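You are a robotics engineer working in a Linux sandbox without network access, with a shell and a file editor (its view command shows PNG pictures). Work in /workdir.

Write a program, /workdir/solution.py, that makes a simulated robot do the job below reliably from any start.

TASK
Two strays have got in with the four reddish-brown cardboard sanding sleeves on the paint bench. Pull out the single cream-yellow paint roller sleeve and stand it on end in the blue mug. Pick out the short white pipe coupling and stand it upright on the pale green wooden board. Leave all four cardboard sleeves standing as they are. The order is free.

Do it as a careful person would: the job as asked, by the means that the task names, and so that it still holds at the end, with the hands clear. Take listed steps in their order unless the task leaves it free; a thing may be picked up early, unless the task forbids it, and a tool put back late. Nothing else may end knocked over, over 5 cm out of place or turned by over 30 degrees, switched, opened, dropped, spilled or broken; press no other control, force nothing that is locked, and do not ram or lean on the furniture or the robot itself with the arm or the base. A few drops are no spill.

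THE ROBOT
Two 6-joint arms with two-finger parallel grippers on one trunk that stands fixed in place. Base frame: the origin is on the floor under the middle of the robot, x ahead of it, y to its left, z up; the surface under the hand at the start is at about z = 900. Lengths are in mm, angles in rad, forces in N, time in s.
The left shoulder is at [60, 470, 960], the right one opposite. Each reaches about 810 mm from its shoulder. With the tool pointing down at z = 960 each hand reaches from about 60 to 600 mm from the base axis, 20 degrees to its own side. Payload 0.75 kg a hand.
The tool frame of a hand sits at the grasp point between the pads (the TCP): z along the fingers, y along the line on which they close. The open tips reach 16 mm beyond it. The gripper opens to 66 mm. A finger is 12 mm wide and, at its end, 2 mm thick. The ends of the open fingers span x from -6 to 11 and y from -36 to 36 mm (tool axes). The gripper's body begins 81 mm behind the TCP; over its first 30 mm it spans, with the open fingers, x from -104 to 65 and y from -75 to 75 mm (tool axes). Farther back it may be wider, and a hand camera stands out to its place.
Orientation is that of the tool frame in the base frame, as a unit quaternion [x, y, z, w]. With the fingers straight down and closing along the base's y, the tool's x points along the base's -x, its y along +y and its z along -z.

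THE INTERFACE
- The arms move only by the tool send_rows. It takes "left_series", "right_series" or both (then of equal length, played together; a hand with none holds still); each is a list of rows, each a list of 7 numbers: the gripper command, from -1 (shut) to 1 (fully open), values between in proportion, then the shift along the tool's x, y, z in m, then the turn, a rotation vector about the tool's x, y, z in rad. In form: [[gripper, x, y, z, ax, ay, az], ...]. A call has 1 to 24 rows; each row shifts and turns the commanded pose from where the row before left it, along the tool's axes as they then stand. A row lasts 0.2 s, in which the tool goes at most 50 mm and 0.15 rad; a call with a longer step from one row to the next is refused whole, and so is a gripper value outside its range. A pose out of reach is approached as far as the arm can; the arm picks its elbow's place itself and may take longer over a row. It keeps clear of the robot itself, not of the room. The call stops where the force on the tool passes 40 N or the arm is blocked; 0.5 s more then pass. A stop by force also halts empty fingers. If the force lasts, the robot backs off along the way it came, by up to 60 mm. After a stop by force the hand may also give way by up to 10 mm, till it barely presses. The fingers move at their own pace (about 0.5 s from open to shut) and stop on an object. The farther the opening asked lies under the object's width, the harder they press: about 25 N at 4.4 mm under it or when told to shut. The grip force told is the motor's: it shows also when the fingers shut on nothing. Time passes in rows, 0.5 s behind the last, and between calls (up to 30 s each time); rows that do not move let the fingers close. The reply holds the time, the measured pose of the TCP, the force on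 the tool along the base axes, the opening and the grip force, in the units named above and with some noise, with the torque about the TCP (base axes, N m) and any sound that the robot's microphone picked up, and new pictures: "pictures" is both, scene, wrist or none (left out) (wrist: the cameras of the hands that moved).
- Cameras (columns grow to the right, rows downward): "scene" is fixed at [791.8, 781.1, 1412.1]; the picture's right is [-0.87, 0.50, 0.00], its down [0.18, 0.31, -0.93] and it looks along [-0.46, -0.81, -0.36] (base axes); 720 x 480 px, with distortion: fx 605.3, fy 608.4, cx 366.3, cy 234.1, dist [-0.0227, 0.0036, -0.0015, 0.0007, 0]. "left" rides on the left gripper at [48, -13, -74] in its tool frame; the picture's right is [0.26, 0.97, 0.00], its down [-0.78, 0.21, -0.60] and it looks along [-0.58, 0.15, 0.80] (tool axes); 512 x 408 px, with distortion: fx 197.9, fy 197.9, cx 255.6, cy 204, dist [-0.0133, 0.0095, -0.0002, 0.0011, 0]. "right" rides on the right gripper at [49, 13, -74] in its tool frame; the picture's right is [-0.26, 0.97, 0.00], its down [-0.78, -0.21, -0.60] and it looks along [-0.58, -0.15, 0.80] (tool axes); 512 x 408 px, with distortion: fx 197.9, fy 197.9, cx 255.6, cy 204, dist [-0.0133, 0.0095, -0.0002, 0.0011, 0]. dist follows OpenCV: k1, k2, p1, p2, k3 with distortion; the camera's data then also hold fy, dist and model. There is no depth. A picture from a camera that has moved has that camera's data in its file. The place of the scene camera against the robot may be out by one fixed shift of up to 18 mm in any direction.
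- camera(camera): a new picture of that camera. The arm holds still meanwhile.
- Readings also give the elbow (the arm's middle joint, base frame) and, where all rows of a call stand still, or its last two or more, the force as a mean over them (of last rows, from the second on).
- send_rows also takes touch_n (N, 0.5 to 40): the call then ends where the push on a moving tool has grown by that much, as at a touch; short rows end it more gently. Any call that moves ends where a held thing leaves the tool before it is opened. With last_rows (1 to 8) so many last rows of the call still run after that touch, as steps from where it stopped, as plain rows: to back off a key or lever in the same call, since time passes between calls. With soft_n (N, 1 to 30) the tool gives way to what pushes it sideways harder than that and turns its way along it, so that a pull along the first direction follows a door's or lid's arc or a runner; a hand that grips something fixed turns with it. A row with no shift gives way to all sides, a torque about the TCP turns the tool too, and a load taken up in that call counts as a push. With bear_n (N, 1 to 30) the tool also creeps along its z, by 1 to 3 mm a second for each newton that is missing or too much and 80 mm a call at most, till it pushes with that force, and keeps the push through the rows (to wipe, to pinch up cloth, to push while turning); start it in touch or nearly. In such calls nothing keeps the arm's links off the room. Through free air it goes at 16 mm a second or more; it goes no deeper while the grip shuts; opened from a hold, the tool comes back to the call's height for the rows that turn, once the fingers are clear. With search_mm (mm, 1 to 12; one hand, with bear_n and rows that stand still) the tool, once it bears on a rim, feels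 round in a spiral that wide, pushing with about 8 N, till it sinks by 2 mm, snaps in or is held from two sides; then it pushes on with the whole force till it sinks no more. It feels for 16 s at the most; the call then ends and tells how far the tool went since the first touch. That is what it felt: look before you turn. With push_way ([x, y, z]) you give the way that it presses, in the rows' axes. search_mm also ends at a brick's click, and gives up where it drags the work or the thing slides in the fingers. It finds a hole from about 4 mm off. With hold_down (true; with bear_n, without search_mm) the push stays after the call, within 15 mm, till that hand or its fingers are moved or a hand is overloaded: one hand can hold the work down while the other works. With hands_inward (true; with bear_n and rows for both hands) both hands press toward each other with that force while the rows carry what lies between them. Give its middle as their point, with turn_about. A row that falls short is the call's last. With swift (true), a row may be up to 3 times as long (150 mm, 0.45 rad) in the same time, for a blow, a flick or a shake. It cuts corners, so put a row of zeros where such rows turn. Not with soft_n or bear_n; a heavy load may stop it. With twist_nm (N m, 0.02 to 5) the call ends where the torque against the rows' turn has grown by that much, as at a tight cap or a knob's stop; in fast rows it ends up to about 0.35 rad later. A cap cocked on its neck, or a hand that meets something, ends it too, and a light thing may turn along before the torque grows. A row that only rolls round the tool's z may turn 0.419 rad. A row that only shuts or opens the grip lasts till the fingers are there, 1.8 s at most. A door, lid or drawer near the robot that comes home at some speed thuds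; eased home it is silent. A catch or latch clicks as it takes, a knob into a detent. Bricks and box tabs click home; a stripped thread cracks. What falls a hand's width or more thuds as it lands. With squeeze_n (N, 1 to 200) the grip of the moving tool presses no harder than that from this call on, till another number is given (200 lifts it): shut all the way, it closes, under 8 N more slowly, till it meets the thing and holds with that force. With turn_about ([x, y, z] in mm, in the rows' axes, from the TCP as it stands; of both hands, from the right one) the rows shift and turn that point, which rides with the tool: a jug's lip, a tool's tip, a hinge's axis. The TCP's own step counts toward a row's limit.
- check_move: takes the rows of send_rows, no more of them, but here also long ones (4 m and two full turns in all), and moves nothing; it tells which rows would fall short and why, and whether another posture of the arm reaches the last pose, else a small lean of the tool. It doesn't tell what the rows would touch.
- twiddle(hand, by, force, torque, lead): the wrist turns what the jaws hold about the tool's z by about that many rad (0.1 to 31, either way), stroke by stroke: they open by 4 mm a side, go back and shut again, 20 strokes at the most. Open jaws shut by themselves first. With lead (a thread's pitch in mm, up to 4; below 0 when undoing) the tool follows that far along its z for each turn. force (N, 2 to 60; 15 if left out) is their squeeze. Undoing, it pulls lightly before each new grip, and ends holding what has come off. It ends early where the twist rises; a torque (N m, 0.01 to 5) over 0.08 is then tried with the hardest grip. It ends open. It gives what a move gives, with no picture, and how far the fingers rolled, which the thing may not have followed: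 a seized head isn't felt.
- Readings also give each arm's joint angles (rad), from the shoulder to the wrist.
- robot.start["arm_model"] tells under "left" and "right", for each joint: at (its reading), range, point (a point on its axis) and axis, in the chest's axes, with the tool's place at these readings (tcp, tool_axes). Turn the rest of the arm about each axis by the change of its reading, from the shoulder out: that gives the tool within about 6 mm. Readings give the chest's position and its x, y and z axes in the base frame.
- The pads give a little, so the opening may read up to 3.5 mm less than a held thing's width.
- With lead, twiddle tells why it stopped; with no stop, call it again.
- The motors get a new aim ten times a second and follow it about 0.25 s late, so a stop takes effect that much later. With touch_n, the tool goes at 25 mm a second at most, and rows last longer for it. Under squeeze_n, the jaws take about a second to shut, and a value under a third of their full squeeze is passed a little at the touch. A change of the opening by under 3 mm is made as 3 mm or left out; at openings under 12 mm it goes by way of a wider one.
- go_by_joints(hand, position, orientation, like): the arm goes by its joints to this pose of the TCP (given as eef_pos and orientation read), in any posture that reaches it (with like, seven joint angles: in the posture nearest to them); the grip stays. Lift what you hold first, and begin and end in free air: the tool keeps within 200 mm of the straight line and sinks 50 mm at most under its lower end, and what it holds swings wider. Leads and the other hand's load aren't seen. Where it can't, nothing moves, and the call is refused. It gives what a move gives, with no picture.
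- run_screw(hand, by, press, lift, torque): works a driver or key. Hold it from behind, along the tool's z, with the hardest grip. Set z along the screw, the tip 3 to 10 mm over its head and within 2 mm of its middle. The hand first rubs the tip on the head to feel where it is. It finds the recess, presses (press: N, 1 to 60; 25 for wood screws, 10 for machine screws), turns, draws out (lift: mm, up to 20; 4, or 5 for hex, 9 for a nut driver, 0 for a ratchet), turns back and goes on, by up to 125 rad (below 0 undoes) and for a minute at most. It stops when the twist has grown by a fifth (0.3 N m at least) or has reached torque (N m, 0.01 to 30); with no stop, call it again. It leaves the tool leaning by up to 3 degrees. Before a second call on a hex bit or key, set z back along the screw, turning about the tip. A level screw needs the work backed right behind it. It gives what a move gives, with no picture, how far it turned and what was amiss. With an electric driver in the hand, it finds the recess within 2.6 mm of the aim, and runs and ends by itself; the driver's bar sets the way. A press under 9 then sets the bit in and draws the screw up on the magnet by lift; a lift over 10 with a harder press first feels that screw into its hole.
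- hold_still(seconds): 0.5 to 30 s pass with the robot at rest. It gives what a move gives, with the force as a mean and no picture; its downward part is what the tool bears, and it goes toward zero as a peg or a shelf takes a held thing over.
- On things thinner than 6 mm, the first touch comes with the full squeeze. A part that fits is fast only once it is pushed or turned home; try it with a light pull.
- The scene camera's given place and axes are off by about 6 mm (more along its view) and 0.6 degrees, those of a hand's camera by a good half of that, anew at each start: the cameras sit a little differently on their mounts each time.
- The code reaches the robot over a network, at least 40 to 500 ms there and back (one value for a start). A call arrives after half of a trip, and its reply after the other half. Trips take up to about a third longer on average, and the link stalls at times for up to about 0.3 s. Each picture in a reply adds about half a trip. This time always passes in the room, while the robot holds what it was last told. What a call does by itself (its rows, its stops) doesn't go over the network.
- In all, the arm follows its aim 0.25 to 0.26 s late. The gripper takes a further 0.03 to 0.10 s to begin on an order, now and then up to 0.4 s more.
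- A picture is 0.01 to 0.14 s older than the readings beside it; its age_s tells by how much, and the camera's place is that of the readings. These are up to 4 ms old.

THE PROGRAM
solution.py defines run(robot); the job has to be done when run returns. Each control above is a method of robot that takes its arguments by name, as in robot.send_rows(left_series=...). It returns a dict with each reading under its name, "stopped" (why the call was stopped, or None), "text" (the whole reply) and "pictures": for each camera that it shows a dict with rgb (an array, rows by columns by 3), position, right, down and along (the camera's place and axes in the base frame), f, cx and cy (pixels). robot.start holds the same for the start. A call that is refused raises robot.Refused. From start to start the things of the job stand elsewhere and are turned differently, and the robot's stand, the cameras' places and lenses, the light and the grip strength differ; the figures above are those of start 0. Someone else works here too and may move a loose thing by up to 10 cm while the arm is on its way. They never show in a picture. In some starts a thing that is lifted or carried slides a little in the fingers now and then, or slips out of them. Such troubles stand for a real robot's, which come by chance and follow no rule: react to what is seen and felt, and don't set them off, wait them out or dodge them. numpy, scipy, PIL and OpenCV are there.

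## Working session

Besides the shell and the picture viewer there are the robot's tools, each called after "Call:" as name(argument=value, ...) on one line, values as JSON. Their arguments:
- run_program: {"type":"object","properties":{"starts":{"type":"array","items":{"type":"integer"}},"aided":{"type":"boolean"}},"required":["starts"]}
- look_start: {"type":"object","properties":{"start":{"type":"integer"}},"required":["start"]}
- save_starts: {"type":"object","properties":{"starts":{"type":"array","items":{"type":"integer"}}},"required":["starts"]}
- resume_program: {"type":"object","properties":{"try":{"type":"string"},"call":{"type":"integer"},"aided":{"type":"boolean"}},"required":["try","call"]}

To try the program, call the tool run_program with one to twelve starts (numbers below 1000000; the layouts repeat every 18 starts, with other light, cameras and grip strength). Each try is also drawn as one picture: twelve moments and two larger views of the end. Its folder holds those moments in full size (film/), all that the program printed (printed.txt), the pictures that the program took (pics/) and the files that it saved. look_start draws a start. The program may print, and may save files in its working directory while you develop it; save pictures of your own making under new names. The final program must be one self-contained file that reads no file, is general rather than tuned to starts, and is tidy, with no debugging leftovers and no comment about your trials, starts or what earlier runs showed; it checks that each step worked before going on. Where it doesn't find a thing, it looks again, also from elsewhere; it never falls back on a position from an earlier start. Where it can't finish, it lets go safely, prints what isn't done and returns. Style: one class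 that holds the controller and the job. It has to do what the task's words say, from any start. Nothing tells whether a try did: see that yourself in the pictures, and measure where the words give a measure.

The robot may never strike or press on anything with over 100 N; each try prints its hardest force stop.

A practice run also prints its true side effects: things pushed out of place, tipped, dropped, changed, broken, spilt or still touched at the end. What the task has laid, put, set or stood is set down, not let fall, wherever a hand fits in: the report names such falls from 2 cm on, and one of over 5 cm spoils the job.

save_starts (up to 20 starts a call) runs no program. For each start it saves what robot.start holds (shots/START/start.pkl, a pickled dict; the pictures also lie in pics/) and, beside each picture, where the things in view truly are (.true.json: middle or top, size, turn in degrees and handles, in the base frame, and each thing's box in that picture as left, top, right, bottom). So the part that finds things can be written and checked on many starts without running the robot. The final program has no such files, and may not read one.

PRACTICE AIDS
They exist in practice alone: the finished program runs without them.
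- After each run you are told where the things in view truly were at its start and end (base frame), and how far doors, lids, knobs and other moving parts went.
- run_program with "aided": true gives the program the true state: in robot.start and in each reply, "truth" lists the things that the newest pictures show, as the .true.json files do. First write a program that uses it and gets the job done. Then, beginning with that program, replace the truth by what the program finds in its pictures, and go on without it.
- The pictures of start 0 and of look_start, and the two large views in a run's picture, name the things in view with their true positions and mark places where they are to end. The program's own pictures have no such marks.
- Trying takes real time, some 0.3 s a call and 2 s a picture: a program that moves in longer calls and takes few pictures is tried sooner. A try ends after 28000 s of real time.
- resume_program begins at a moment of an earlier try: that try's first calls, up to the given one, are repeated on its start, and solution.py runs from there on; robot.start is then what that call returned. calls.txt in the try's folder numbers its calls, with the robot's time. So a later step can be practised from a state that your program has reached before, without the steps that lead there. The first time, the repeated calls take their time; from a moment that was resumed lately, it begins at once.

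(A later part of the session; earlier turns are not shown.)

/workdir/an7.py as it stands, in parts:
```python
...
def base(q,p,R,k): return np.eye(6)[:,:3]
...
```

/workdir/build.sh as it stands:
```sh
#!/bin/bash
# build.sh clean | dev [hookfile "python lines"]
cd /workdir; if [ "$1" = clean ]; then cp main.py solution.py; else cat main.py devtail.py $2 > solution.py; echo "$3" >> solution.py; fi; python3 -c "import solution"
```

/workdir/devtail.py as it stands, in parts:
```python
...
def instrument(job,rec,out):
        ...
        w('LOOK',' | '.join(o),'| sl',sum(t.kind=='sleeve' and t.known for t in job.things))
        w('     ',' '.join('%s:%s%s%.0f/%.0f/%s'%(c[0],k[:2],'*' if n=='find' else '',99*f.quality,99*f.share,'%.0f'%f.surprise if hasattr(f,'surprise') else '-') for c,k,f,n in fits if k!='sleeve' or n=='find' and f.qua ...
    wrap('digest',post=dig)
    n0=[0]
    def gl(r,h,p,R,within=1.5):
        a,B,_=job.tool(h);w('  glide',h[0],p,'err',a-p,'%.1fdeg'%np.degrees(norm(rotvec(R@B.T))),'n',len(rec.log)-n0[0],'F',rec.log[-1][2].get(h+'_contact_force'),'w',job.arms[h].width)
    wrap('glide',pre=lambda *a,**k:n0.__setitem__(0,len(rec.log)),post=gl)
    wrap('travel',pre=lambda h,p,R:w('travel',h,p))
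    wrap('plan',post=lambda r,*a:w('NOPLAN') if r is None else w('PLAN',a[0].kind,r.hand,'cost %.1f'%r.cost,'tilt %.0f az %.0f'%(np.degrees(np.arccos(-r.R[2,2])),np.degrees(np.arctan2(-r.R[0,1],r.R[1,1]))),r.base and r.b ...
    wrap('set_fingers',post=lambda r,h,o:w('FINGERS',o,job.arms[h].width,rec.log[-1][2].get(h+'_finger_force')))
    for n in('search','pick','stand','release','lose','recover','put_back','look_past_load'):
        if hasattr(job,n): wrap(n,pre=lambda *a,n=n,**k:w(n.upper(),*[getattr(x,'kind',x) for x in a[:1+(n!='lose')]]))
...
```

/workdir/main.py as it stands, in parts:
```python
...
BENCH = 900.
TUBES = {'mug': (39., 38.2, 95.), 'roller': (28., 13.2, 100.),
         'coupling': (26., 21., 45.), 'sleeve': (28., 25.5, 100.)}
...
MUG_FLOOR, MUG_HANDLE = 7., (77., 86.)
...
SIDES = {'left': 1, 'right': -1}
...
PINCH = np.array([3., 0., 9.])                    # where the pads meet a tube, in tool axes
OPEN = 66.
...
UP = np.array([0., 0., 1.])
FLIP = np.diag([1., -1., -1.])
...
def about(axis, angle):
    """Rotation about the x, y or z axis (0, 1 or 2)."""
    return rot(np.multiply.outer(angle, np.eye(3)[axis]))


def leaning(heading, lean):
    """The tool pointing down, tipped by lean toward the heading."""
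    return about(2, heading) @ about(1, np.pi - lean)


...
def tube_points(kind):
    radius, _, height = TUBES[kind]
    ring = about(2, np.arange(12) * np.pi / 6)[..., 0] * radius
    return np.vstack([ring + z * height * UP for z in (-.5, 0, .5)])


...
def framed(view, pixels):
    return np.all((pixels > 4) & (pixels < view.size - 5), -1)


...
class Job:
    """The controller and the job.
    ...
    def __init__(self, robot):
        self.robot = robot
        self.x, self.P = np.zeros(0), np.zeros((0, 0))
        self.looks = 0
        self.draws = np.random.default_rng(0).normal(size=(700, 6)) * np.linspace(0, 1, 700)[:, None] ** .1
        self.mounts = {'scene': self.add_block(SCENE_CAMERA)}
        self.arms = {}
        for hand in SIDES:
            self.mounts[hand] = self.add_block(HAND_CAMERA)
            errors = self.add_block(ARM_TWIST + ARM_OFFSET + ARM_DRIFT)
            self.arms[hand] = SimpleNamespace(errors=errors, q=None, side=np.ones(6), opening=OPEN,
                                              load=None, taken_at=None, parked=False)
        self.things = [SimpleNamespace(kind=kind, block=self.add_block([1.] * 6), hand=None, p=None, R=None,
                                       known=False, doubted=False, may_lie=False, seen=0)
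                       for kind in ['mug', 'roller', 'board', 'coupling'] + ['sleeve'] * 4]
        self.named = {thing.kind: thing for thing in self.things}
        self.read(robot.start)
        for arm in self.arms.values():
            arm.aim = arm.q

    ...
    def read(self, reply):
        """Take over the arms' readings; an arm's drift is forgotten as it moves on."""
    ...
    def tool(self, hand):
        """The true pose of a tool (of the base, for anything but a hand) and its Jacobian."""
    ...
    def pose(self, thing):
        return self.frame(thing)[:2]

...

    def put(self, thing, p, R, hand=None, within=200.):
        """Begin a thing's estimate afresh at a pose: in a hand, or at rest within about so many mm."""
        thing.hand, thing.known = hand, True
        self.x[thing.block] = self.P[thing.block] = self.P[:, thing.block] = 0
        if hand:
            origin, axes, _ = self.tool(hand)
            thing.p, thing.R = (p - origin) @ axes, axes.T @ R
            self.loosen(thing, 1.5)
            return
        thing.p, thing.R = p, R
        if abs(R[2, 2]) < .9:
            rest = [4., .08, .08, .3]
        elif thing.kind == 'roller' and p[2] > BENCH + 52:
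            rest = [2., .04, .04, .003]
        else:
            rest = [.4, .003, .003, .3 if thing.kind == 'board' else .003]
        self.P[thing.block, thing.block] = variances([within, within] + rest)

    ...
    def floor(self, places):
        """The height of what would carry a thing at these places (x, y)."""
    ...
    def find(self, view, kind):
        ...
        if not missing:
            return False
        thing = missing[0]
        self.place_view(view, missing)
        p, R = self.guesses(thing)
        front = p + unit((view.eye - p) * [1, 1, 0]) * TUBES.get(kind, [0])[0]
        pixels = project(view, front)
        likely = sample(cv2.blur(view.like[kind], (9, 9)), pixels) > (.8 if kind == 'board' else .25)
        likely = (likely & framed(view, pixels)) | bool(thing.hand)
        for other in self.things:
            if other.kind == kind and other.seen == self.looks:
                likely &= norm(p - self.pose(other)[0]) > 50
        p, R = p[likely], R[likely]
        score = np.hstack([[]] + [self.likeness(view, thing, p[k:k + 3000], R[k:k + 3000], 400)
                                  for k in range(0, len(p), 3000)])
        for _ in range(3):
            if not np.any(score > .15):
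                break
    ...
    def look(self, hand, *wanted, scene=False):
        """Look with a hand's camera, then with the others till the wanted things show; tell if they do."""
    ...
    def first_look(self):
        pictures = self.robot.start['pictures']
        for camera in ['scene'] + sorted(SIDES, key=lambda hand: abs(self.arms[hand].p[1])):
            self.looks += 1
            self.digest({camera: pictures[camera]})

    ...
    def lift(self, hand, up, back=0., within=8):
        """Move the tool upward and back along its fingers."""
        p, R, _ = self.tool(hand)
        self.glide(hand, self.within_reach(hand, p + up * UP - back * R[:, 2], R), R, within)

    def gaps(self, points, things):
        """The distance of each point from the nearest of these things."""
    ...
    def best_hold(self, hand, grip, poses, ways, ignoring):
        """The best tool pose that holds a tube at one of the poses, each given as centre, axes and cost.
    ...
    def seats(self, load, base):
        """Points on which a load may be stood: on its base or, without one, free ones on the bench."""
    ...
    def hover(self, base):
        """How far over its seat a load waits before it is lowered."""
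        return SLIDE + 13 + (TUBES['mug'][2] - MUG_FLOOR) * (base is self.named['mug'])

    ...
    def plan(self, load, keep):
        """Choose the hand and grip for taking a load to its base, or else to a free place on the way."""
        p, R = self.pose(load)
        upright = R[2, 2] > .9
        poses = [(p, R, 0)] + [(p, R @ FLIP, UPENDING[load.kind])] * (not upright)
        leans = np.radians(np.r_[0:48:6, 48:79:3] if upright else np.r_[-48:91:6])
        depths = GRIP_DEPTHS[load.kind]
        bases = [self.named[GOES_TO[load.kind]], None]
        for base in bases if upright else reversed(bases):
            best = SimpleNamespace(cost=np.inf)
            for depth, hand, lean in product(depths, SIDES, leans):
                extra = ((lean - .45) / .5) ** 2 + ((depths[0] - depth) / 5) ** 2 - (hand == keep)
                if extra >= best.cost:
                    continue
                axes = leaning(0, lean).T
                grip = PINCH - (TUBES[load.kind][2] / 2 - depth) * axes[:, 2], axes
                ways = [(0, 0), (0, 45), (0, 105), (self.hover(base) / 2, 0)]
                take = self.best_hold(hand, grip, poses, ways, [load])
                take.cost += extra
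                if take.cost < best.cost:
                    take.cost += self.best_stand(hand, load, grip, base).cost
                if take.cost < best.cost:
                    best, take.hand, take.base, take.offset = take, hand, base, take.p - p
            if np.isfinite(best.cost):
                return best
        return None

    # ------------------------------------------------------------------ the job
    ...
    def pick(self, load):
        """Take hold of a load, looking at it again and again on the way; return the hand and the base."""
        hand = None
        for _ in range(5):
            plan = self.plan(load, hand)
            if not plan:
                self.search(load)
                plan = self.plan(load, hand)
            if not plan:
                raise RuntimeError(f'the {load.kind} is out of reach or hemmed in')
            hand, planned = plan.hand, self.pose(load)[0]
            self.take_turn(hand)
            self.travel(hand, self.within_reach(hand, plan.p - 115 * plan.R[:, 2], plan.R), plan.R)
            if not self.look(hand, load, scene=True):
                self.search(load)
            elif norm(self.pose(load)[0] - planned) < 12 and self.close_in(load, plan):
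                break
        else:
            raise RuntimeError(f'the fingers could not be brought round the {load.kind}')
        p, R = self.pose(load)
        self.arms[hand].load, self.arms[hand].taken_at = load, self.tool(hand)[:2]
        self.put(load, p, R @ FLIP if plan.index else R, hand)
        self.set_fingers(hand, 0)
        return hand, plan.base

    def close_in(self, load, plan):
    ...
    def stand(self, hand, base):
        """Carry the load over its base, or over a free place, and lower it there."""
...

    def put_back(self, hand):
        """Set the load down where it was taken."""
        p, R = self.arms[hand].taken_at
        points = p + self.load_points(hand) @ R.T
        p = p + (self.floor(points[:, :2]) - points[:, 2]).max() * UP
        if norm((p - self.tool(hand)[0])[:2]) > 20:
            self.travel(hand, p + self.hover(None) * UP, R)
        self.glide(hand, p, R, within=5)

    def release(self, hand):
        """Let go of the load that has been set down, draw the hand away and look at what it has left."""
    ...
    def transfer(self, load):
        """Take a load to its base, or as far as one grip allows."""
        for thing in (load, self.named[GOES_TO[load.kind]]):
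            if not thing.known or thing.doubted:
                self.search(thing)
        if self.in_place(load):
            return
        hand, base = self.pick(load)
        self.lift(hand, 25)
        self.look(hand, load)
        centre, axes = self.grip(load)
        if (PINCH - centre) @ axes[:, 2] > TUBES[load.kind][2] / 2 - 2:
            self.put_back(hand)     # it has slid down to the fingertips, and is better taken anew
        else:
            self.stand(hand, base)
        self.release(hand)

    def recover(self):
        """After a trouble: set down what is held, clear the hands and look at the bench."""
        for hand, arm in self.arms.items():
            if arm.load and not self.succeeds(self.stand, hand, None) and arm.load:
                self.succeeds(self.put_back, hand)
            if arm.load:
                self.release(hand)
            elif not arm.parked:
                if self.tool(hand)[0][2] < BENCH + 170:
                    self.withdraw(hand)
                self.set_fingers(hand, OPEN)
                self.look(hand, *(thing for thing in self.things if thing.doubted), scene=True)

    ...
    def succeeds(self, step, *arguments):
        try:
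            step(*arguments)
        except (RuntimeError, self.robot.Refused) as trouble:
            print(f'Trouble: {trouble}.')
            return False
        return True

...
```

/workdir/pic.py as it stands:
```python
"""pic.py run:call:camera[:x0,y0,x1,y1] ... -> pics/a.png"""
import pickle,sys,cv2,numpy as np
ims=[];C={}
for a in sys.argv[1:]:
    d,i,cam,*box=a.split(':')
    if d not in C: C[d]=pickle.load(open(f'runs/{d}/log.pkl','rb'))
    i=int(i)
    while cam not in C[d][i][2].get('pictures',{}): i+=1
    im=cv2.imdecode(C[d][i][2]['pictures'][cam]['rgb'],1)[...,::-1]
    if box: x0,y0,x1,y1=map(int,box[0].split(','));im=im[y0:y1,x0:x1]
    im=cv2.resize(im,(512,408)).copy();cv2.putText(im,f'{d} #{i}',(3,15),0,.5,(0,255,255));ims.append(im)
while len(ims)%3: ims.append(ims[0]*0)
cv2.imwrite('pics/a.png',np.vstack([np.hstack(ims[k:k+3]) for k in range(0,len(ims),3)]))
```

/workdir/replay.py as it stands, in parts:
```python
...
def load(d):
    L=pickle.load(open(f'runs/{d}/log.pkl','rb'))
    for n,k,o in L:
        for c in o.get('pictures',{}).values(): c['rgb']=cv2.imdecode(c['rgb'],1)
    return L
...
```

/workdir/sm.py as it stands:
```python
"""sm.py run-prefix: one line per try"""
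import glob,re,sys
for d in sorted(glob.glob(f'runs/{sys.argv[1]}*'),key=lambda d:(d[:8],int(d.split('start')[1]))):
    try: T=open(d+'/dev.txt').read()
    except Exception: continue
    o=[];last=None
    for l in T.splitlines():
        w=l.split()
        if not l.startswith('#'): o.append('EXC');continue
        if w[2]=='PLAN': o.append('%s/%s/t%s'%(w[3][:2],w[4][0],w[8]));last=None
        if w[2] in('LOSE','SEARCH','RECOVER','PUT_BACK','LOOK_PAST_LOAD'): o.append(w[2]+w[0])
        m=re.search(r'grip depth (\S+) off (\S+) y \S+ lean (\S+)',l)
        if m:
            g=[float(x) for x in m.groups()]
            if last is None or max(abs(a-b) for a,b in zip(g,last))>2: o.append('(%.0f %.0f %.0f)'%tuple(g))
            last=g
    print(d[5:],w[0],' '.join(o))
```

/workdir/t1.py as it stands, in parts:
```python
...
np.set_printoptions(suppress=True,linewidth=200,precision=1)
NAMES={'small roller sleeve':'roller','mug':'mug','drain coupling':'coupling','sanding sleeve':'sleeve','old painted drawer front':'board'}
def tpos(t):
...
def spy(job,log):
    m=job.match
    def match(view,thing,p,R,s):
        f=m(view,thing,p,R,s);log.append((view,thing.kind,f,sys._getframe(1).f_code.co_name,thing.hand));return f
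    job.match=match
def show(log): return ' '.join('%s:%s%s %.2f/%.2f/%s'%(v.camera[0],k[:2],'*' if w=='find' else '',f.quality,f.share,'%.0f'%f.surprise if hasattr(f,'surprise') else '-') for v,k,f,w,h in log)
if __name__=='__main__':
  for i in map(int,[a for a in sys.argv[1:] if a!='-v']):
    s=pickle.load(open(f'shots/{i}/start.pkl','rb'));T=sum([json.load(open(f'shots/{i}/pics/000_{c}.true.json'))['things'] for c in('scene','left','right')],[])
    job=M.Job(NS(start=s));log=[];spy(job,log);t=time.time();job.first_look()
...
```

```bash
cd /workdir && cat > t9.py <<'E'
"""feasibility of a toppled load: t9.py kind n"""
from t1 import *
import multiprocessing as mp,time
def one(a):
    k,i,n=a;rng=np.random.default_rng(i)
    s=pickle.load(open(f'shots/{i}/start.pkl','rb'));job=M.Job(NS(start=s));job.first_look()
    t=job.named[k]
    if not t.known: return i,'unknown'
    a=job.pose(t)[0].copy();o=[];r=M.TUBES[k][0]
    others=[x for x in job.things if x.known and x is not t and x.kind!=('roller' if k=='coupling' else '')]
    if k=='coupling': job.named['roller'].known=False
    T=0
    while len(o)<n:
        d=rng.uniform(0,6.283);p=np.r_[a[:2]+rng.uniform(20,110)*np.array([np.cos(d),np.sin(d)]),900+r]
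        R=M.about(2,rng.uniform(0,6.283))@M.about(1,np.pi/2)
        pts=p+M.tube_points(k)@R.T
        if job.gaps(pts,others).min()<1: continue
        job.put(t,p,R,within=1);t0=time.time();pl=job.plan(t,None);T=max(T,time.time()-t0)
        o.append('-' if pl is None else ('e' if getattr(pl,'ends',0) else 'x' if getattr(pl,'lay',0) else 'f' if pl.index else 'o'))
    return i,a.round()[:2],''.join(o),round(T,1)
if __name__=='__main__':
    with mp.Pool(2) as P: R=P.map(one,[(sys.argv[1],i,int(sys.argv[2])) for i in range(18)])
    for r in R: print(*r)
    s=''.join(r[2] for r in R if len(r)>2);print({c:s.count(c) for c in set(s)})
E
time python3 t9.py coupling 20
```

```text
0 [429. -73.] ffoffofofofooooofofo 1.0
1 [554. -49.] ooooooofofofofoooofo 0.8
2 [587.  72.] f-o-ofoooff-fo-offo- 1.2
3 [659.   7.] -oo-o-f-oo---of--of- 1.0
4 [438.  98.] fofooooffofooooofooo 1.2
5 [394.  34.] ooooooooofooofooffoo 0.9
6 [418.  83.] ooffoooooooffofffooo 1.0
7 [674.  36.] ofooof--f-ffo-oofo-f 1.0
8 [523.  83.] ooofofoooooffoooofoo 1.3
9 [513.  80.] offofof-oofofooooooo 1.2
10 [481. 114.] foooooofoofooooooooo 0.6
11 [449.  76.] offooofooooofoffofoo 0.9
12 [342. 181.] ofoooofooooooooooooo 1.0
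13 [626. -18.] -fff-off-fffof-ffffo 1.1
14 [534.  21.] ooofooffooffooofffof 1.0
15 [500. -40.] ooffofooffoooofooooo 1.2
16 [529. 128.] fof-ffoffo-ooooffo-o 1.2
17 [ 529. -102.] oooo-ofooofooofoooof 1.7
{'-': 29, 'f': 111, 'o': 220}
real	2m11.493s
user	4m13.367s
sys	0m1.309s
```

```bash
cd /workdir && cat > t10.py <<'E'
"""which fallback grips help for a toppled coupling"""
from t1 import *
import multiprocessing as mp,time
from main import *
def extra(job,t):
    p,R=job.pose(t);poses=[(p,R,0),(p,R@FLIP,0)];ways=[(0,0),(0,45),(0,105),(15,0)];o=''
    for d in(20,10,0):
        g=PINCH+[0,0,d],about(0,np.pi/2)
        if any(np.isfinite(job.best_hold(h,g,poses,ways,[t]).cost) for h in SIDES): o+='e%d'%d;break
    for lean in np.radians(np.r_[-48:91:6]):
        axes=leaning(0,lean).T;g=PINCH-2.5*axes[:,2],axes
        if any(np.isfinite(job.best_hold(h,g,poses,ways,[t]).cost) for h in SIDES): o+='a';break
    return '[%s %.0f,%.0f h%.0f]'%(o,p[0],p[1],np.degrees(np.arctan2(R[1,2],R[0,2]))%180)
def one(a):
    k,i,n=a;rng=np.random.default_rng(i)
    s=pickle.load(open(f'shots/{i}/start.pkl','rb'));job=M.Job(NS(start=s));job.first_look()
    t=job.named[k]
    a=job.pose(t)[0].copy();o=[];r=M.TUBES[k][0]
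    others=[x for x in job.things if x.known and x is not t and x.kind!=('roller' if k=='coupling' else '')]
    if k=='coupling': job.named['roller'].known=False
    while len(o)<n:
        d=rng.uniform(0,6.283);p=np.r_[a[:2]+rng.uniform(20,110)*np.array([np.cos(d),np.sin(d)]),900+r]
        R=M.about(2,rng.uniform(0,6.283))@M.about(1,np.pi/2)
        pts=p+M.tube_points(k)@R.T
        if job.gaps(pts,others).min()<1: continue
        job.put(t,p,R,within=1);pl=job.plan(t,None)
        o.append(extra(job,t) if pl is None else '')
    return i,a.round()[:2],''.join(o)
if __name__=='__main__':
    with mp.Pool(2) as P: R=P.map(one,[('coupling',i,20) for i in (2,3,7,13,16,17)])
    for r in R: print(*r)
E
time python3 t10.py; python3 pic.py 017_start205:64:left 017_start205:64:scene
```

```text
2 [587.  72.] [e20 649,112 h82][e20a 548,13 h54][ 632,9 h146][e20 618,15 h69][e20 592,16 h71]
3 [659.   7.] [ 695,28 h108][ 701,43 h6][ 703,-6 h53][ 706,-1 h113][ 694,-10 h47][e20 633,89 h80][e20 678,99 h57][ 692,-38 h173][ 710,72 h105][e20 696,86 h91]
7 [674.  36.] [ 714,99 h16][ 740,-2 h5][e20 703,113 h72][ 672,8 h15][ 709,84 h86]
13 [626. -18.] [ 690,-91 h112][e20 651,-78 h89][e20 638,50 h80][e20 664,-56 h96]
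16 [529. 128.] [e20 609,120 h59][ 634,132 h139][e20 603,200 h83]
17 [ 529. -102.] [e20 624,-47 h120]
real	0m51.365s
user	1m39.811s
sys	0m0.550s
```

View /workdir/pics/a.png

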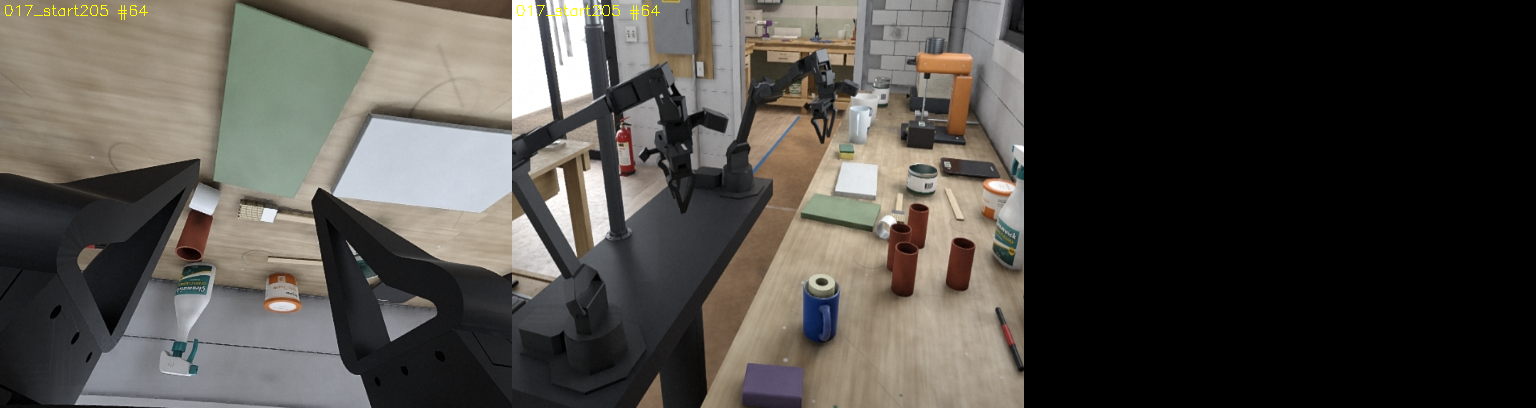

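```bash
cd /workdir && python3 - <<'E'
s=open('main.py').read()
def rep(a,b):
    global s
    assert s.count(a)==1,(a,s.count(a))
    s=s.replace(a,b)
rep("load=None, taken_at=None, parked=False)","load=None, rest=None, parked=False)")
rep('''                    best, take.hand, take.base, take.offset = take, hand, base, take.p - p
            if np.isfinite(best.cost):
                return best
        return None
''','''                    best = SimpleNamespace(**vars(take), hand=hand, base=base, offset=take.p - p, lay=None)
            if np.isfinite(best.cost):
                return best
        return None if upright or TUBES[load.kind][2] > OPEN else self.plan_by_ends(load)

    def plan_by_ends(self, load):
        """Choose the hand for taking a short, lying load by its ends, and a handier place to lay it."""
        (p, R), (radius, opening, _) = self.pose(load), TUBES[load.kind]
        ways = [(0, 0), (0, 45), (0, 105), (self.hover(None) / 2, 0)]
        lying = [(seat + radius * UP, about(2, heading) @ about(1, np.pi / 2), 0)
                 for seat in self.seats(load, None) for heading in np.arange(12) * np.pi / 6]
        plans = []
        for hand, side in product(SIDES, (1, -1)):
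            grip = PINCH + [0, 0, opening - 2], about(0, side * np.pi / 2)
            take, lay = (self.best_hold(hand, grip, poses, ways, [load]) for poses in ([(p, R, 0)], lying))
            if np.isfinite(take.cost + lay.cost):
                plans.append(SimpleNamespace(**vars(take), hand=hand, offset=take.p - p, lay=(lay.p, lay.R)))
        return min(plans, key=lambda plan: plan.cost, default=None)
''')
rep('''"""Take hold of a load, looking at it again and again on the way; return the hand and the base."""''',
    '''"""Take hold of a load, looking at it again and again on the way; return the plan."""''')
rep('''        self.arms[hand].load, self.arms[hand].taken_at = load, self.tool(hand)[:2]
''','''        self.arms[hand].load, self.arms[hand].rest = load, plan.lay or self.tool(hand)[:2]
''')
rep("        return hand, plan.base\n","        return plan\n")
rep('''    def put_back(self, hand):
        """Set the load down where it was taken."""
        p, R = self.arms[hand].taken_at
''','''    def put_down(self, hand):
        """Set the load down the way it was taken: in its old place, or in the one planned for laying it."""
        p, R = self.arms[hand].rest
''')
rep('''        hand, base = self.pick(load)
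        self.lift(hand, 25)
        self.look(hand, load)
        centre, axes = self.grip(load)
        if (PINCH - centre) @ axes[:, 2] > TUBES[load.kind][2] / 2 - 2:
            self.put_back(hand)     # it has slid down to the fingertips, and is better taken anew
        else:
            self.stand(hand, base)
        self.release(hand)
''','''        plan = self.pick(load)
        hand, depth = plan.hand, self.grip_depth(load)
        self.lift(hand, 25)
        self.look(hand, load)
        if plan.lay or self.grip_depth(load) < depth / 2:     # what has slid so far is better taken anew
            self.put_down(hand)
        else:
            self.stand(hand, plan.base)
        self.release(hand)
''')
rep("self.succeeds(self.put_back, hand)","self.succeeds(self.put_down, hand)")
rep('''    def put(self, thing, p, R''','''    def grip_depth(self, thing):
        """How far from its upper end a tube is pinched."""
        centre, axes = self.grip(thing)
        return TUBES[thing.kind][2] / 2 - (PINCH - centre) @ axes[:, 2]

    def put(self, thing, p, R''')
open('main.py','w').write(s)
d=open('devtail.py').read()
d=d.replace("r.base and r.base.kind","'LAY' if r.lay else r.base and r.base.kind").replace("'put_back'","'put_down'")
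open('devtail.py','w').write(d)
E
./build.sh dev; awk 'length>117' main.py; sed -i "s/'e' if getattr(pl,'ends',0) else //" t9.py; time python3 t9.py coupling 20 | tail -8
```

```text
11 [449.  76.] offooofooooofoffofoo 1.1
12 [342. 181.] ofoooofooooooooooooo 1.1
13 [626. -18.] -fffxoffxfffofxffffo 1.5
14 [534.  21.] ooofooffooffooofffof 1.1
15 [500. -40.] ooffofooffoooofooooo 1.7
16 [529. 128.] fofxffoffo-ooooffoxo 1.7
17 [ 529. -102.] ooooxofooofooofoooof 1.9
{'-': 14, 'x': 15, 'f': 111, 'o': 220}
real	2m33.352s
user	4m43.975s
sys	0m1.421s
```

```bash
cd /workdir && cat > hook_resume.py <<'E'
def HOOK(job,rec):
    """dev test: begin at a later moment, with the coupling toppled"""
    rec.start['pictures']={c:rec.camera(camera=c)['pictures'][c] for c in('scene','left','right')}
    t=job.named['coupling'];first=job.first_look
    def f():
        first()
        job.put(t,np.array([660.,70,922]),np.eye(3));t.doubted=t.may_lie=True
    job.first_look=f
E
./build.sh dev hook_resume.py; sed -n 58,68p runs/017_start205/calls.txt | cut -c1-150
```

```text
58 95.8 s send_rows
59 96.7 s send_rows
60 97.5 s send_rows
61 100.8 s send_rows
62 103.4 s send_rows
63 104.3 s send_rows
64 105.1 s send_rows
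65 107.6 s send_rows
66 108.4 s send_rows
67 110.9 s send_rows
68 111.9 s send_rows
```

Call:
resume_program(try="017_start205", call=64, aided=true)

```text
start 205: the program ran to its end; ended at 404 s after 193 calls; force stops 0; side effects: none; picture: runs/018_start205/film.png
truly, at the start (base frame, mm): small roller sleeve middle [631.0, -145.0, 950.0], turned 27.0 degrees; mug middle [560.0, -354.0, 947.0], turned -70.0 degrees; drain coupling middle [667.0, 49.0, 922.0], turned 121.0 degrees; old painted drawer front middle [529.0, 218.0, 909.0], turned 174.0 degrees; sanding sleeve middle [732.0, -138.0, 950.0], turned -13.0 degrees; sanding sleeve middle [717.0, -43.0, 950.0], turned -134.0 degrees; sanding sleeve middle [870.0, -75.0, 950.0], turned -119.0 degrees; sanding sleeve middle [768.0, 93.0, 950.0], turned 13.0 degrees; primed drawer front middle [556.0, 500.0, 909.0], turned -88.0 degrees; sanding pad middle [498.0, -520.0, 914.0], turned -80.0 degrees; grout sponge middle [478.0, 780.0, 916.0]
truly, at the end (base frame, mm): small roller sleeve middle [554.0, -338.0, 957.0], turned 13.0 degrees; mug middle [560.0, -354.0, 947.0], turned -70.0 degrees; drain coupling middle [528.0, 218.0, 940.0], turned 52.0 degrees; old painted drawer front middle [529.0, 218.0, 909.0], turned 174.0 degrees; sanding sleeve middle [732.0, -138.0, 950.0], turned -13.0 degrees; sanding sleeve middle [717.0, -43.0, 950.0], turned -134.0 degrees; sanding sleeve middle [870.0, -75.0, 950.0], turned -119.0 degrees; sanding sleeve middle [768.0, 93.0, 950.0], turned 13.0 degrees; sanding pad middle [498.0, -520.0, 914.0], turned -80.0 degrees; primed drawer front middle [556.0, 500.0, 909.0], turned -88.0 degrees
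truly, parts that move: finishing drawer slides from 0 (shut) to 340 (open) mm: 0 at the start, 0 to 0 on the way, 0 at the end; water spray bottle trigger turns from 0 (shut) to 20 (open) degrees: -0 at the start, -0 to -0 on the way, -0 at the end; masking drawer slides from 0 (shut) to 340 (open) mm: 0 at the start, 0 to 0 on the way, 0 at the end
Trouble: the roller is nowhere to be seen.
Trouble: the roller is nowhere to be seen.
Trouble: the roller is nowhere to be seen.
Not done: the roller does not stand upright at the mug.
```

```bash
cd /workdir; python3 au.py 018; python3 sm.py 018; grep -n "ro\*" runs/018_start205/dev.txt | cut -c1-200 | head -8; grep -n -A22 "LAY" runs/018_start205/dev.txt | cut -c1-230 | head -60
```

```text
018_start205 | elbow>0.40 pitch>0.41 roll<0.77 F<36 | #85 glide 1mm n5
018_start205 #193 SEARCH#3 RECOVER#32 co/l/t47 (23 1 43) co/l/t41 (21 -3 54) co/l/t36 (20 -1 36) SEARCH#128 RECOVER#154 SEARCH#160 RECOVER#187
2:#3 105s       s:mu*78/78/- s:bo*71/71/- s:bo*67/67/- s:bo*88/88/- s:co*48/43/- s:co*39/30/- s:co*50/44/- s:sl*99/99/- s:co*48/43/- s:co*39/30/- s:co*48/43/- s:sl*99/76/- s:ro*29/24/- s:co*49/43/- s:
13:#9 119s       r:fi97/93/- s:mu66/66/- s:bo97/87/- s:co38/34/- s:ro*29/24/- s:co*70/51/- s:co*57/47/- s:co*46/38/-
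19:#13 124s       r:fi99/97/- r:bo96/55/- r:co43/40/- s:mu66/66/- s:bo97/87/- s:co38/30/- r:co*73/73/- s:ro*30/25/-
25:#17 130s       r:fi99/99/- r:mu76/33/- s:mu66/66/- s:bo94/94/- s:co65/47/- s:ro*27/23/-
33:#24 143s       l:fi99/95/- l:bo99/51/- s:mu64/64/- s:bo95/95/- s:co67/48/- s:mu*67/67/- s:mu*66/66/- s:mu*71/71/- s:ro*28/23/-
41:#31 155s       r:fi99/99/- r:mu78/66/- s:mu64/64/- s:bo97/97/- s:co68/50/- s:ro*27/23/-
47:#34 158s       r:fi99/99/- r:mu82/71/- s:mu64/64/- s:bo97/97/- s:co67/48/- s:ro*28/23/-
55:#40 173s       l:fi99/99/- l:bo99/32/- l:co89/89/- s:mu64/64/- s:bo97/97/- s:co65/48/- s:mu*66/66/- s:mu*64/64/- s:mu*60/56/- s:ro*30/25/- s:ro*29/28/-
49:#34 158s PLAN coupling left cost 0.4 tilt 47 az -22 LAY [-29.7  57.4  40.    0.1  35.8 -13.5]
50-#34 158s travel right [ 270. -410. 1170.]
51-#37 165s   glide r [ 270. -410. 1170.] err [ 0.7 -0.9 -2.8] 0.6deg n 1 F [-6.5, -1.0, -8.7] w 66.0
52-#37 165s travel left [ 594.9  163.7 1027.3]
53-#39 172s   glide l [ 594.9  163.7 1027.3] err [ 0.1 -0.3  1.2] 0.3deg n 1 F [1.6, -0.6, 7.3] w 65.6
54-#40 173s LOOK mu?557,-337,947 e-3,0,-0 | ro -- | bo 529,224,909 e-0,-6,-0 | co 683,118,927 t86.2 e-2,-6,-1 | sl 4
55-#40 173s       l:fi99/99/- l:bo99/32/- l:co89/89/- s:mu64/64/- s:bo97/97/- s:co65/48/- s:mu*66/66/- s:mu*64/64/- s:mu*60/56/- s:ro*30/25/- s:ro*29/28/-
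56-#41 176s   glide l [626.9 146.2 991. ] err [-0.  -0.2 -2.7] 0.3deg n 1 F [-14.2, 9.5, -0.2] w 65.6
57-#42 176s LOOK mu?557,-336,947 e-3,0,-0 | ro -- | bo 529,224,909 e0,-6,-0 | co 683,118,927 t86.7 e-2,-6,-1 | sl 4
58-#42 176s       l:fi97/95/- l:bo99/25/- l:co78/78/-
59-#43 178s   glide l [645.7 137.  970.3] err [-0.9 -0.8  0.4] 0.3deg n 1 F [-20.9, 11.6, -2.3] w 65.6
60-#44 178s LOOK mu?557,-336,947 e-3,0,-0 | ro -- | bo?529,224,909 e0,-6,-0 | co 683,119,927 t87.0 e-2,-7,-1 | sl 4
61-#44 178s       l:fi97/95/- l:co73/73/-
62-#45 180s   glide l [666.3 127.  948.2] err [0.4 0.9 0.3] 0.2deg n 1 F [-23.3, 13.1, -2.6] w 65.6
63-#46 181s LOOK mu?557,-336,947 e-3,0,-0 | ro -- | bo?528,224,909 e1,-6,-0 | co 683,119,927 t87.3 e-2,-7,-1 | sl 4
64-#46 181s       l:fi97/93/- l:co75/73/-
65-#47 183s FINGERS 0 43.9 25.7
66-#49 185s   glide l [667.3 128.3 972.8] err [ 0.7 -0.7  1.3] 0.1deg n 2 F [-1.5, 0.1, -9.2] w 43.9
67-#50 186s LOOK mu?557,-336,947 e-3,0,-0 | ro -- | bo?528,224,909 e1,-6,-0 | co 685,121,953 t89.4 e-2,-8,-0 | grip depth 22.6 off 0.8 y 1.0 lean 42.7 roll 57.2 | sl 4
68-#50 186s       l:co83/83/-
69-#50 186s PUT_DOWN left
70-#50 186s travel left [512.3  32.3 980.5]
71-#52 190s   glide l [512.3  32.3 980.5] err [-1.6  0.1 -1.2] 0.3deg n 1 F [7.5, -8.4, 2.3] w 43.5
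```

View /workdir/runs/018_start205/film.png

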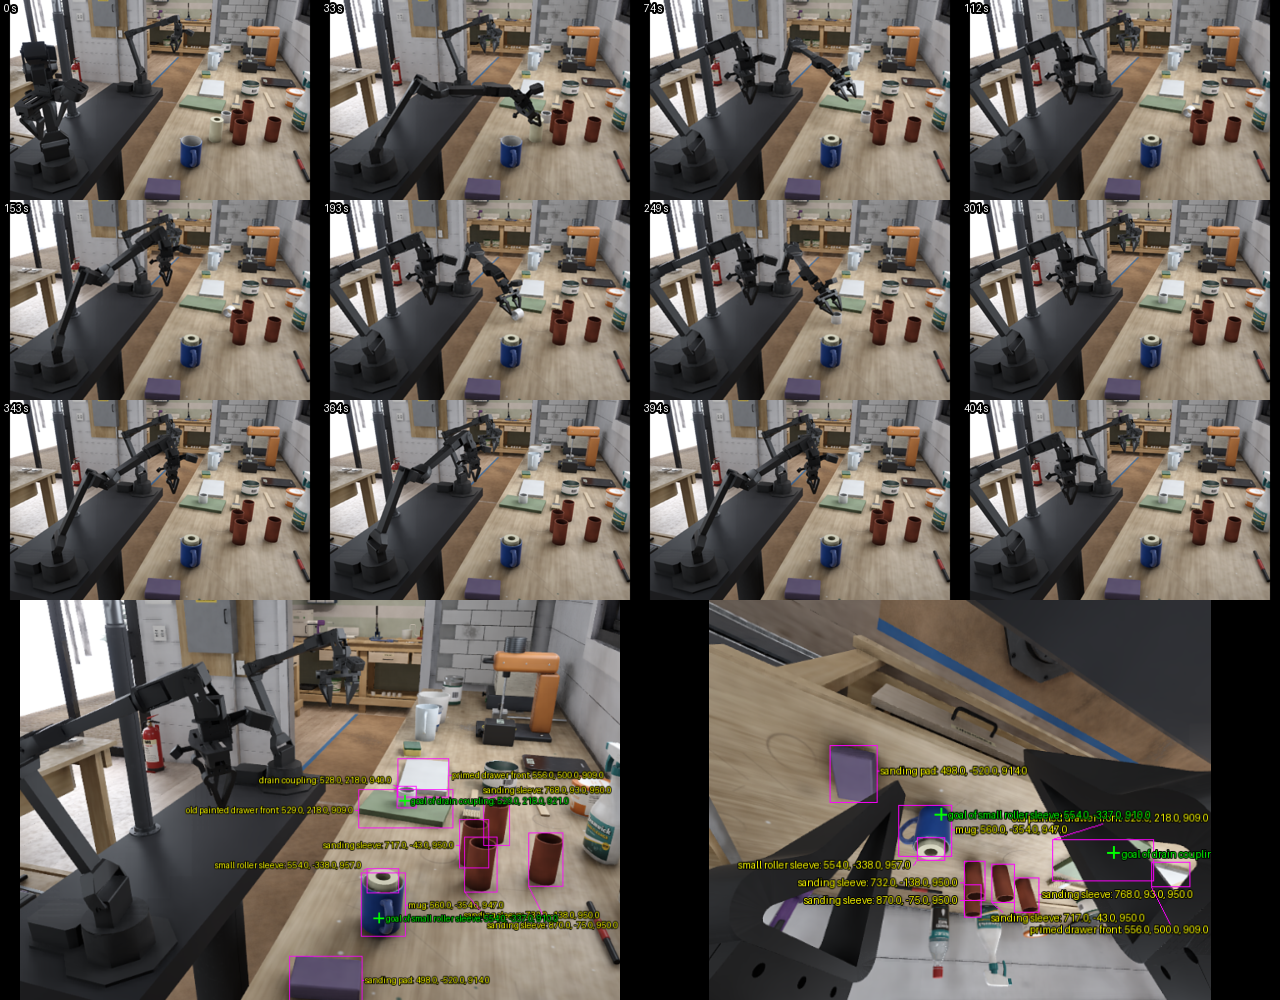

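```bash
cd /workdir && cat t1.py | head -50; python3 - <<'E'
s=open('main.py').read()
a='''        likely = (likely & framed(view, pixels)) | bool(thing.hand)
'''
b='''        sunk = self.floor(p[:, :2]) == BENCH + MUG_FLOOR
        likely = (likely & framed(view, pixels)) | (sunk & (kind == 'roller')) | bool(thing.hand)
'''
assert s.count(a)==1
open('main.py','w').write(s.replace(a,b))
E
cat > t11.py <<'E'
from t1 import *
import cv2
L=pickle.load(open('runs/018_start205/log.pkl','rb'))
s=L[0][2]
for c in s['pictures'].values(): c['rgb']=cv2.imdecode(c['rgb'],1) if c['rgb'].ndim<3 else c['rgb']
job=M.Job(NS(start=s));job.first_look()
for t in job.things: print(t.kind,t.known and job.pose(t)[0].round())
E
python3 t11.py
```

```text
import pickle,sys,json,time,importlib
import numpy as np, cv2
from types import SimpleNamespace as NS
import main as M
np.set_printoptions(suppress=True,linewidth=200,precision=1)
NAMES={'small roller sleeve':'roller','mug':'mug','drain coupling':'coupling','sanding sleeve':'sleeve','old painted drawer front':'board'}
def tpos(t):
    c=np.array(t['centre'],float)
    if t['name']=='mug': a=np.radians(t['yaw']);c[:2]-=19*np.array([np.cos(a),np.sin(a)])
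    return c
def errs(job,T):
    o=[]
    for th in job.things:
        if not th.known: o.append(th.kind[:2]+' --');continue
        p=job.pose(th)[0];c=[tpos(t) for t in T if NAMES.get(t['name'])==th.kind]
        e=min(c,key=lambda c:np.linalg.norm(c-p))-p if c else np.full(3,999)
        o.append('%s%s%.0f,%.0f'%(th.kind[:2],' ' if th.seen==job.looks else '?',e[0],e[1]))
    return ' | '.join(o)
def spy(job,log):
    m=job.match
    def match(view,thing,p,R,s):
        f=m(view,thing,p,R,s);log.append((view,thing.kind,f,sys._getframe(1).f_code.co_name,thing.hand));return f
    job.match=match
def show(log): return ' '.join('%s:%s%s %.2f/%.2f/%s'%(v.camera[0],k[:2],'*' if w=='find' else '',f.quality,f.share,'%.0f'%f.surprise if hasattr(f,'surprise') else '-') for v,k,f,w,h in log)
if __name__=='__main__':
  for i in map(int,[a for a in sys.argv[1:] if a!='-v']):
    s=pickle.load(open(f'shots/{i}/start.pkl','rb'));T=sum([json.load(open(f'shots/{i}/pics/000_{c}.true.json'))['things'] for c in('scene','left','right')],[])
    job=M.Job(NS(start=s));log=[];spy(job,log);t=time.time();job.first_look()
    print(i,'%.1fs'%(time.time()-t),errs(job,T))
    if '-v' in sys.argv: print('    ',show(log))
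def draw(job,view,kind,f,rgb,hand=None,size=400):
    th=NS(kind=kind,hand=hand);P,U,N,S=(x[0] for x in job.outline(view,th,f.p[None],f.R[None]));U=U[S>0];c=(U.max(0)+U.min(0))/2;r=max((U.max(0)-U.min(0)).max()*.7,20);r=min(r,250);k=size/(2*r);o=[]
    A=np.array([[k,0,size/2-k*c[0]],[0,k,size/2-k*c[1]]])
    for im in(rgb[...,::-1].copy(),cv2.cvtColor((view.like[kind]*255).astype(np.uint8),cv2.COLOR_GRAY2BGR)):
        im=cv2.warpAffine(im,A,(size,size),flags=cv2.INTER_CUBIC)
        for u in U: cv2.circle(im,tuple(np.round(A@[*u,1]).astype(int).tolist()),1,(0,0,255),-1)
        o.append(im)
    o=np.hstack(o);cv2.putText(o,'%s %s %.2f/%.2f'%(view.camera,kind,f.quality,f.share),(3,14),0,.5,(0,255,255));return o
def sheet(o,n=2):
    o=o+[o[0]*0]*(-len(o)%n);cv2.imwrite('pics/a.png',np.vstack([np.hstack(o[i:i+n]) for i in range(0,len(o),n)]))Traceback (most recent call last):
  File "/workdir/t11.py", line 6, in <module>
    job=M.Job(NS(start=s));job.first_look()
                           ~~~~~~~~~~~~~~^^
  File "/workdir/main.py", line 698, in first_look
    self.digest({camera: pictures[camera]})
    ~~~~~~~~~~~^^^^^^^^^^^^^^^^^^^^^^^^^^^^
  File "/workdir/main.py", line 673, in digest
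    views = [self.make_view(camera, pictures[camera]) for camera in (*SIDES, 'scene') if camera in pictures]
             ~~~~~~~~~~~~~~^^^^^^^^^^^^^^^^^^^^^^^^^^
  File "/workdir/main.py", line 495, in make_view
    view.like = colour_maps(rgb, pixels[bare])
                ~~~~~~~~~~~^^^^^^^^^^^^^^^^^^^
  File "/workdir/main.py", line 307, in colour_maps
    wood, bench = sample(colours, bare), np.float32([.06, -.145, 5.05])
                  ~~~~~~^^^^^^^^^^^^^^^
  File "/workdir/main.py", line 284, in sample
    values = cv2.remap(image, rows, None, cv2.INTER_LINEAR, borderMode=cv2.BORDER_REPLICATE)
cv2.error: OpenCV(4.12.0) /io/opencv/modules/imgproc/src/imgwarp.cpp:1713: error: (-215:Assertion failed) dst.cols < SHRT_MAX && dst.rows < SHRT_MAX && src.cols < SHRT_MAX && src.rows < SHRT_MAX in function 'remap'
```

```bash
cd /workdir && cat > t11.py <<'E'
from t1 import *
import cv2
L=pickle.load(open('runs/018_start205/log.pkl','rb'))
s=L[0][2]
for c in s['pictures'].values(): c['rgb']=cv2.imdecode(cv2.imdecode(c['rgb'],0).ravel(),1)
job=M.Job(NS(start=s));log=[];spy(job,log);job.first_look()
for t in job.things: print(t.kind,t.known and job.pose(t)[0].round())
print(show([l for l in log if l[1]=='roller']))
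E
python3 t11.py; (python3 t1.py $(seq 0 28) > /tmp/a.txt & python3 t1.py $(seq 29 57) > /tmp/b.txt; wait); cat /tmp/a.txt /tmp/b.txt | grep -c . ; cat /tmp/a.txt /tmp/b.txt | grep -- "--"
```

```text
mug [ 554. -340.  948.]
roller [ 555. -341.  957.]
board [528. 217. 909.]
coupling False
sleeve [872. -75. 950.]
sleeve [769.  91. 950.]
sleeve [ 733. -139.  950.]
sleeve [718. -44. 950.]
s:ro* 1.00/0.60/- r:ro 1.00/0.60/-
58
10 1.9s mu -- | ro?-9,5 | bo?-10,1 | co?-7,1 | sl?-12,7 | sl?-11,8 | sl?-10,4 | sl?-10,9
41 1.7s mu -- | ro?-1,11 | bo?-1,6 | co?-1,9 | sl?-4,9 | sl?-3,11 | sl?-2,10 | sl?-2,13
```

```bash
cd /workdir && ./build.sh dev && cp main.py main_019.py
```

```text
(no output)
```

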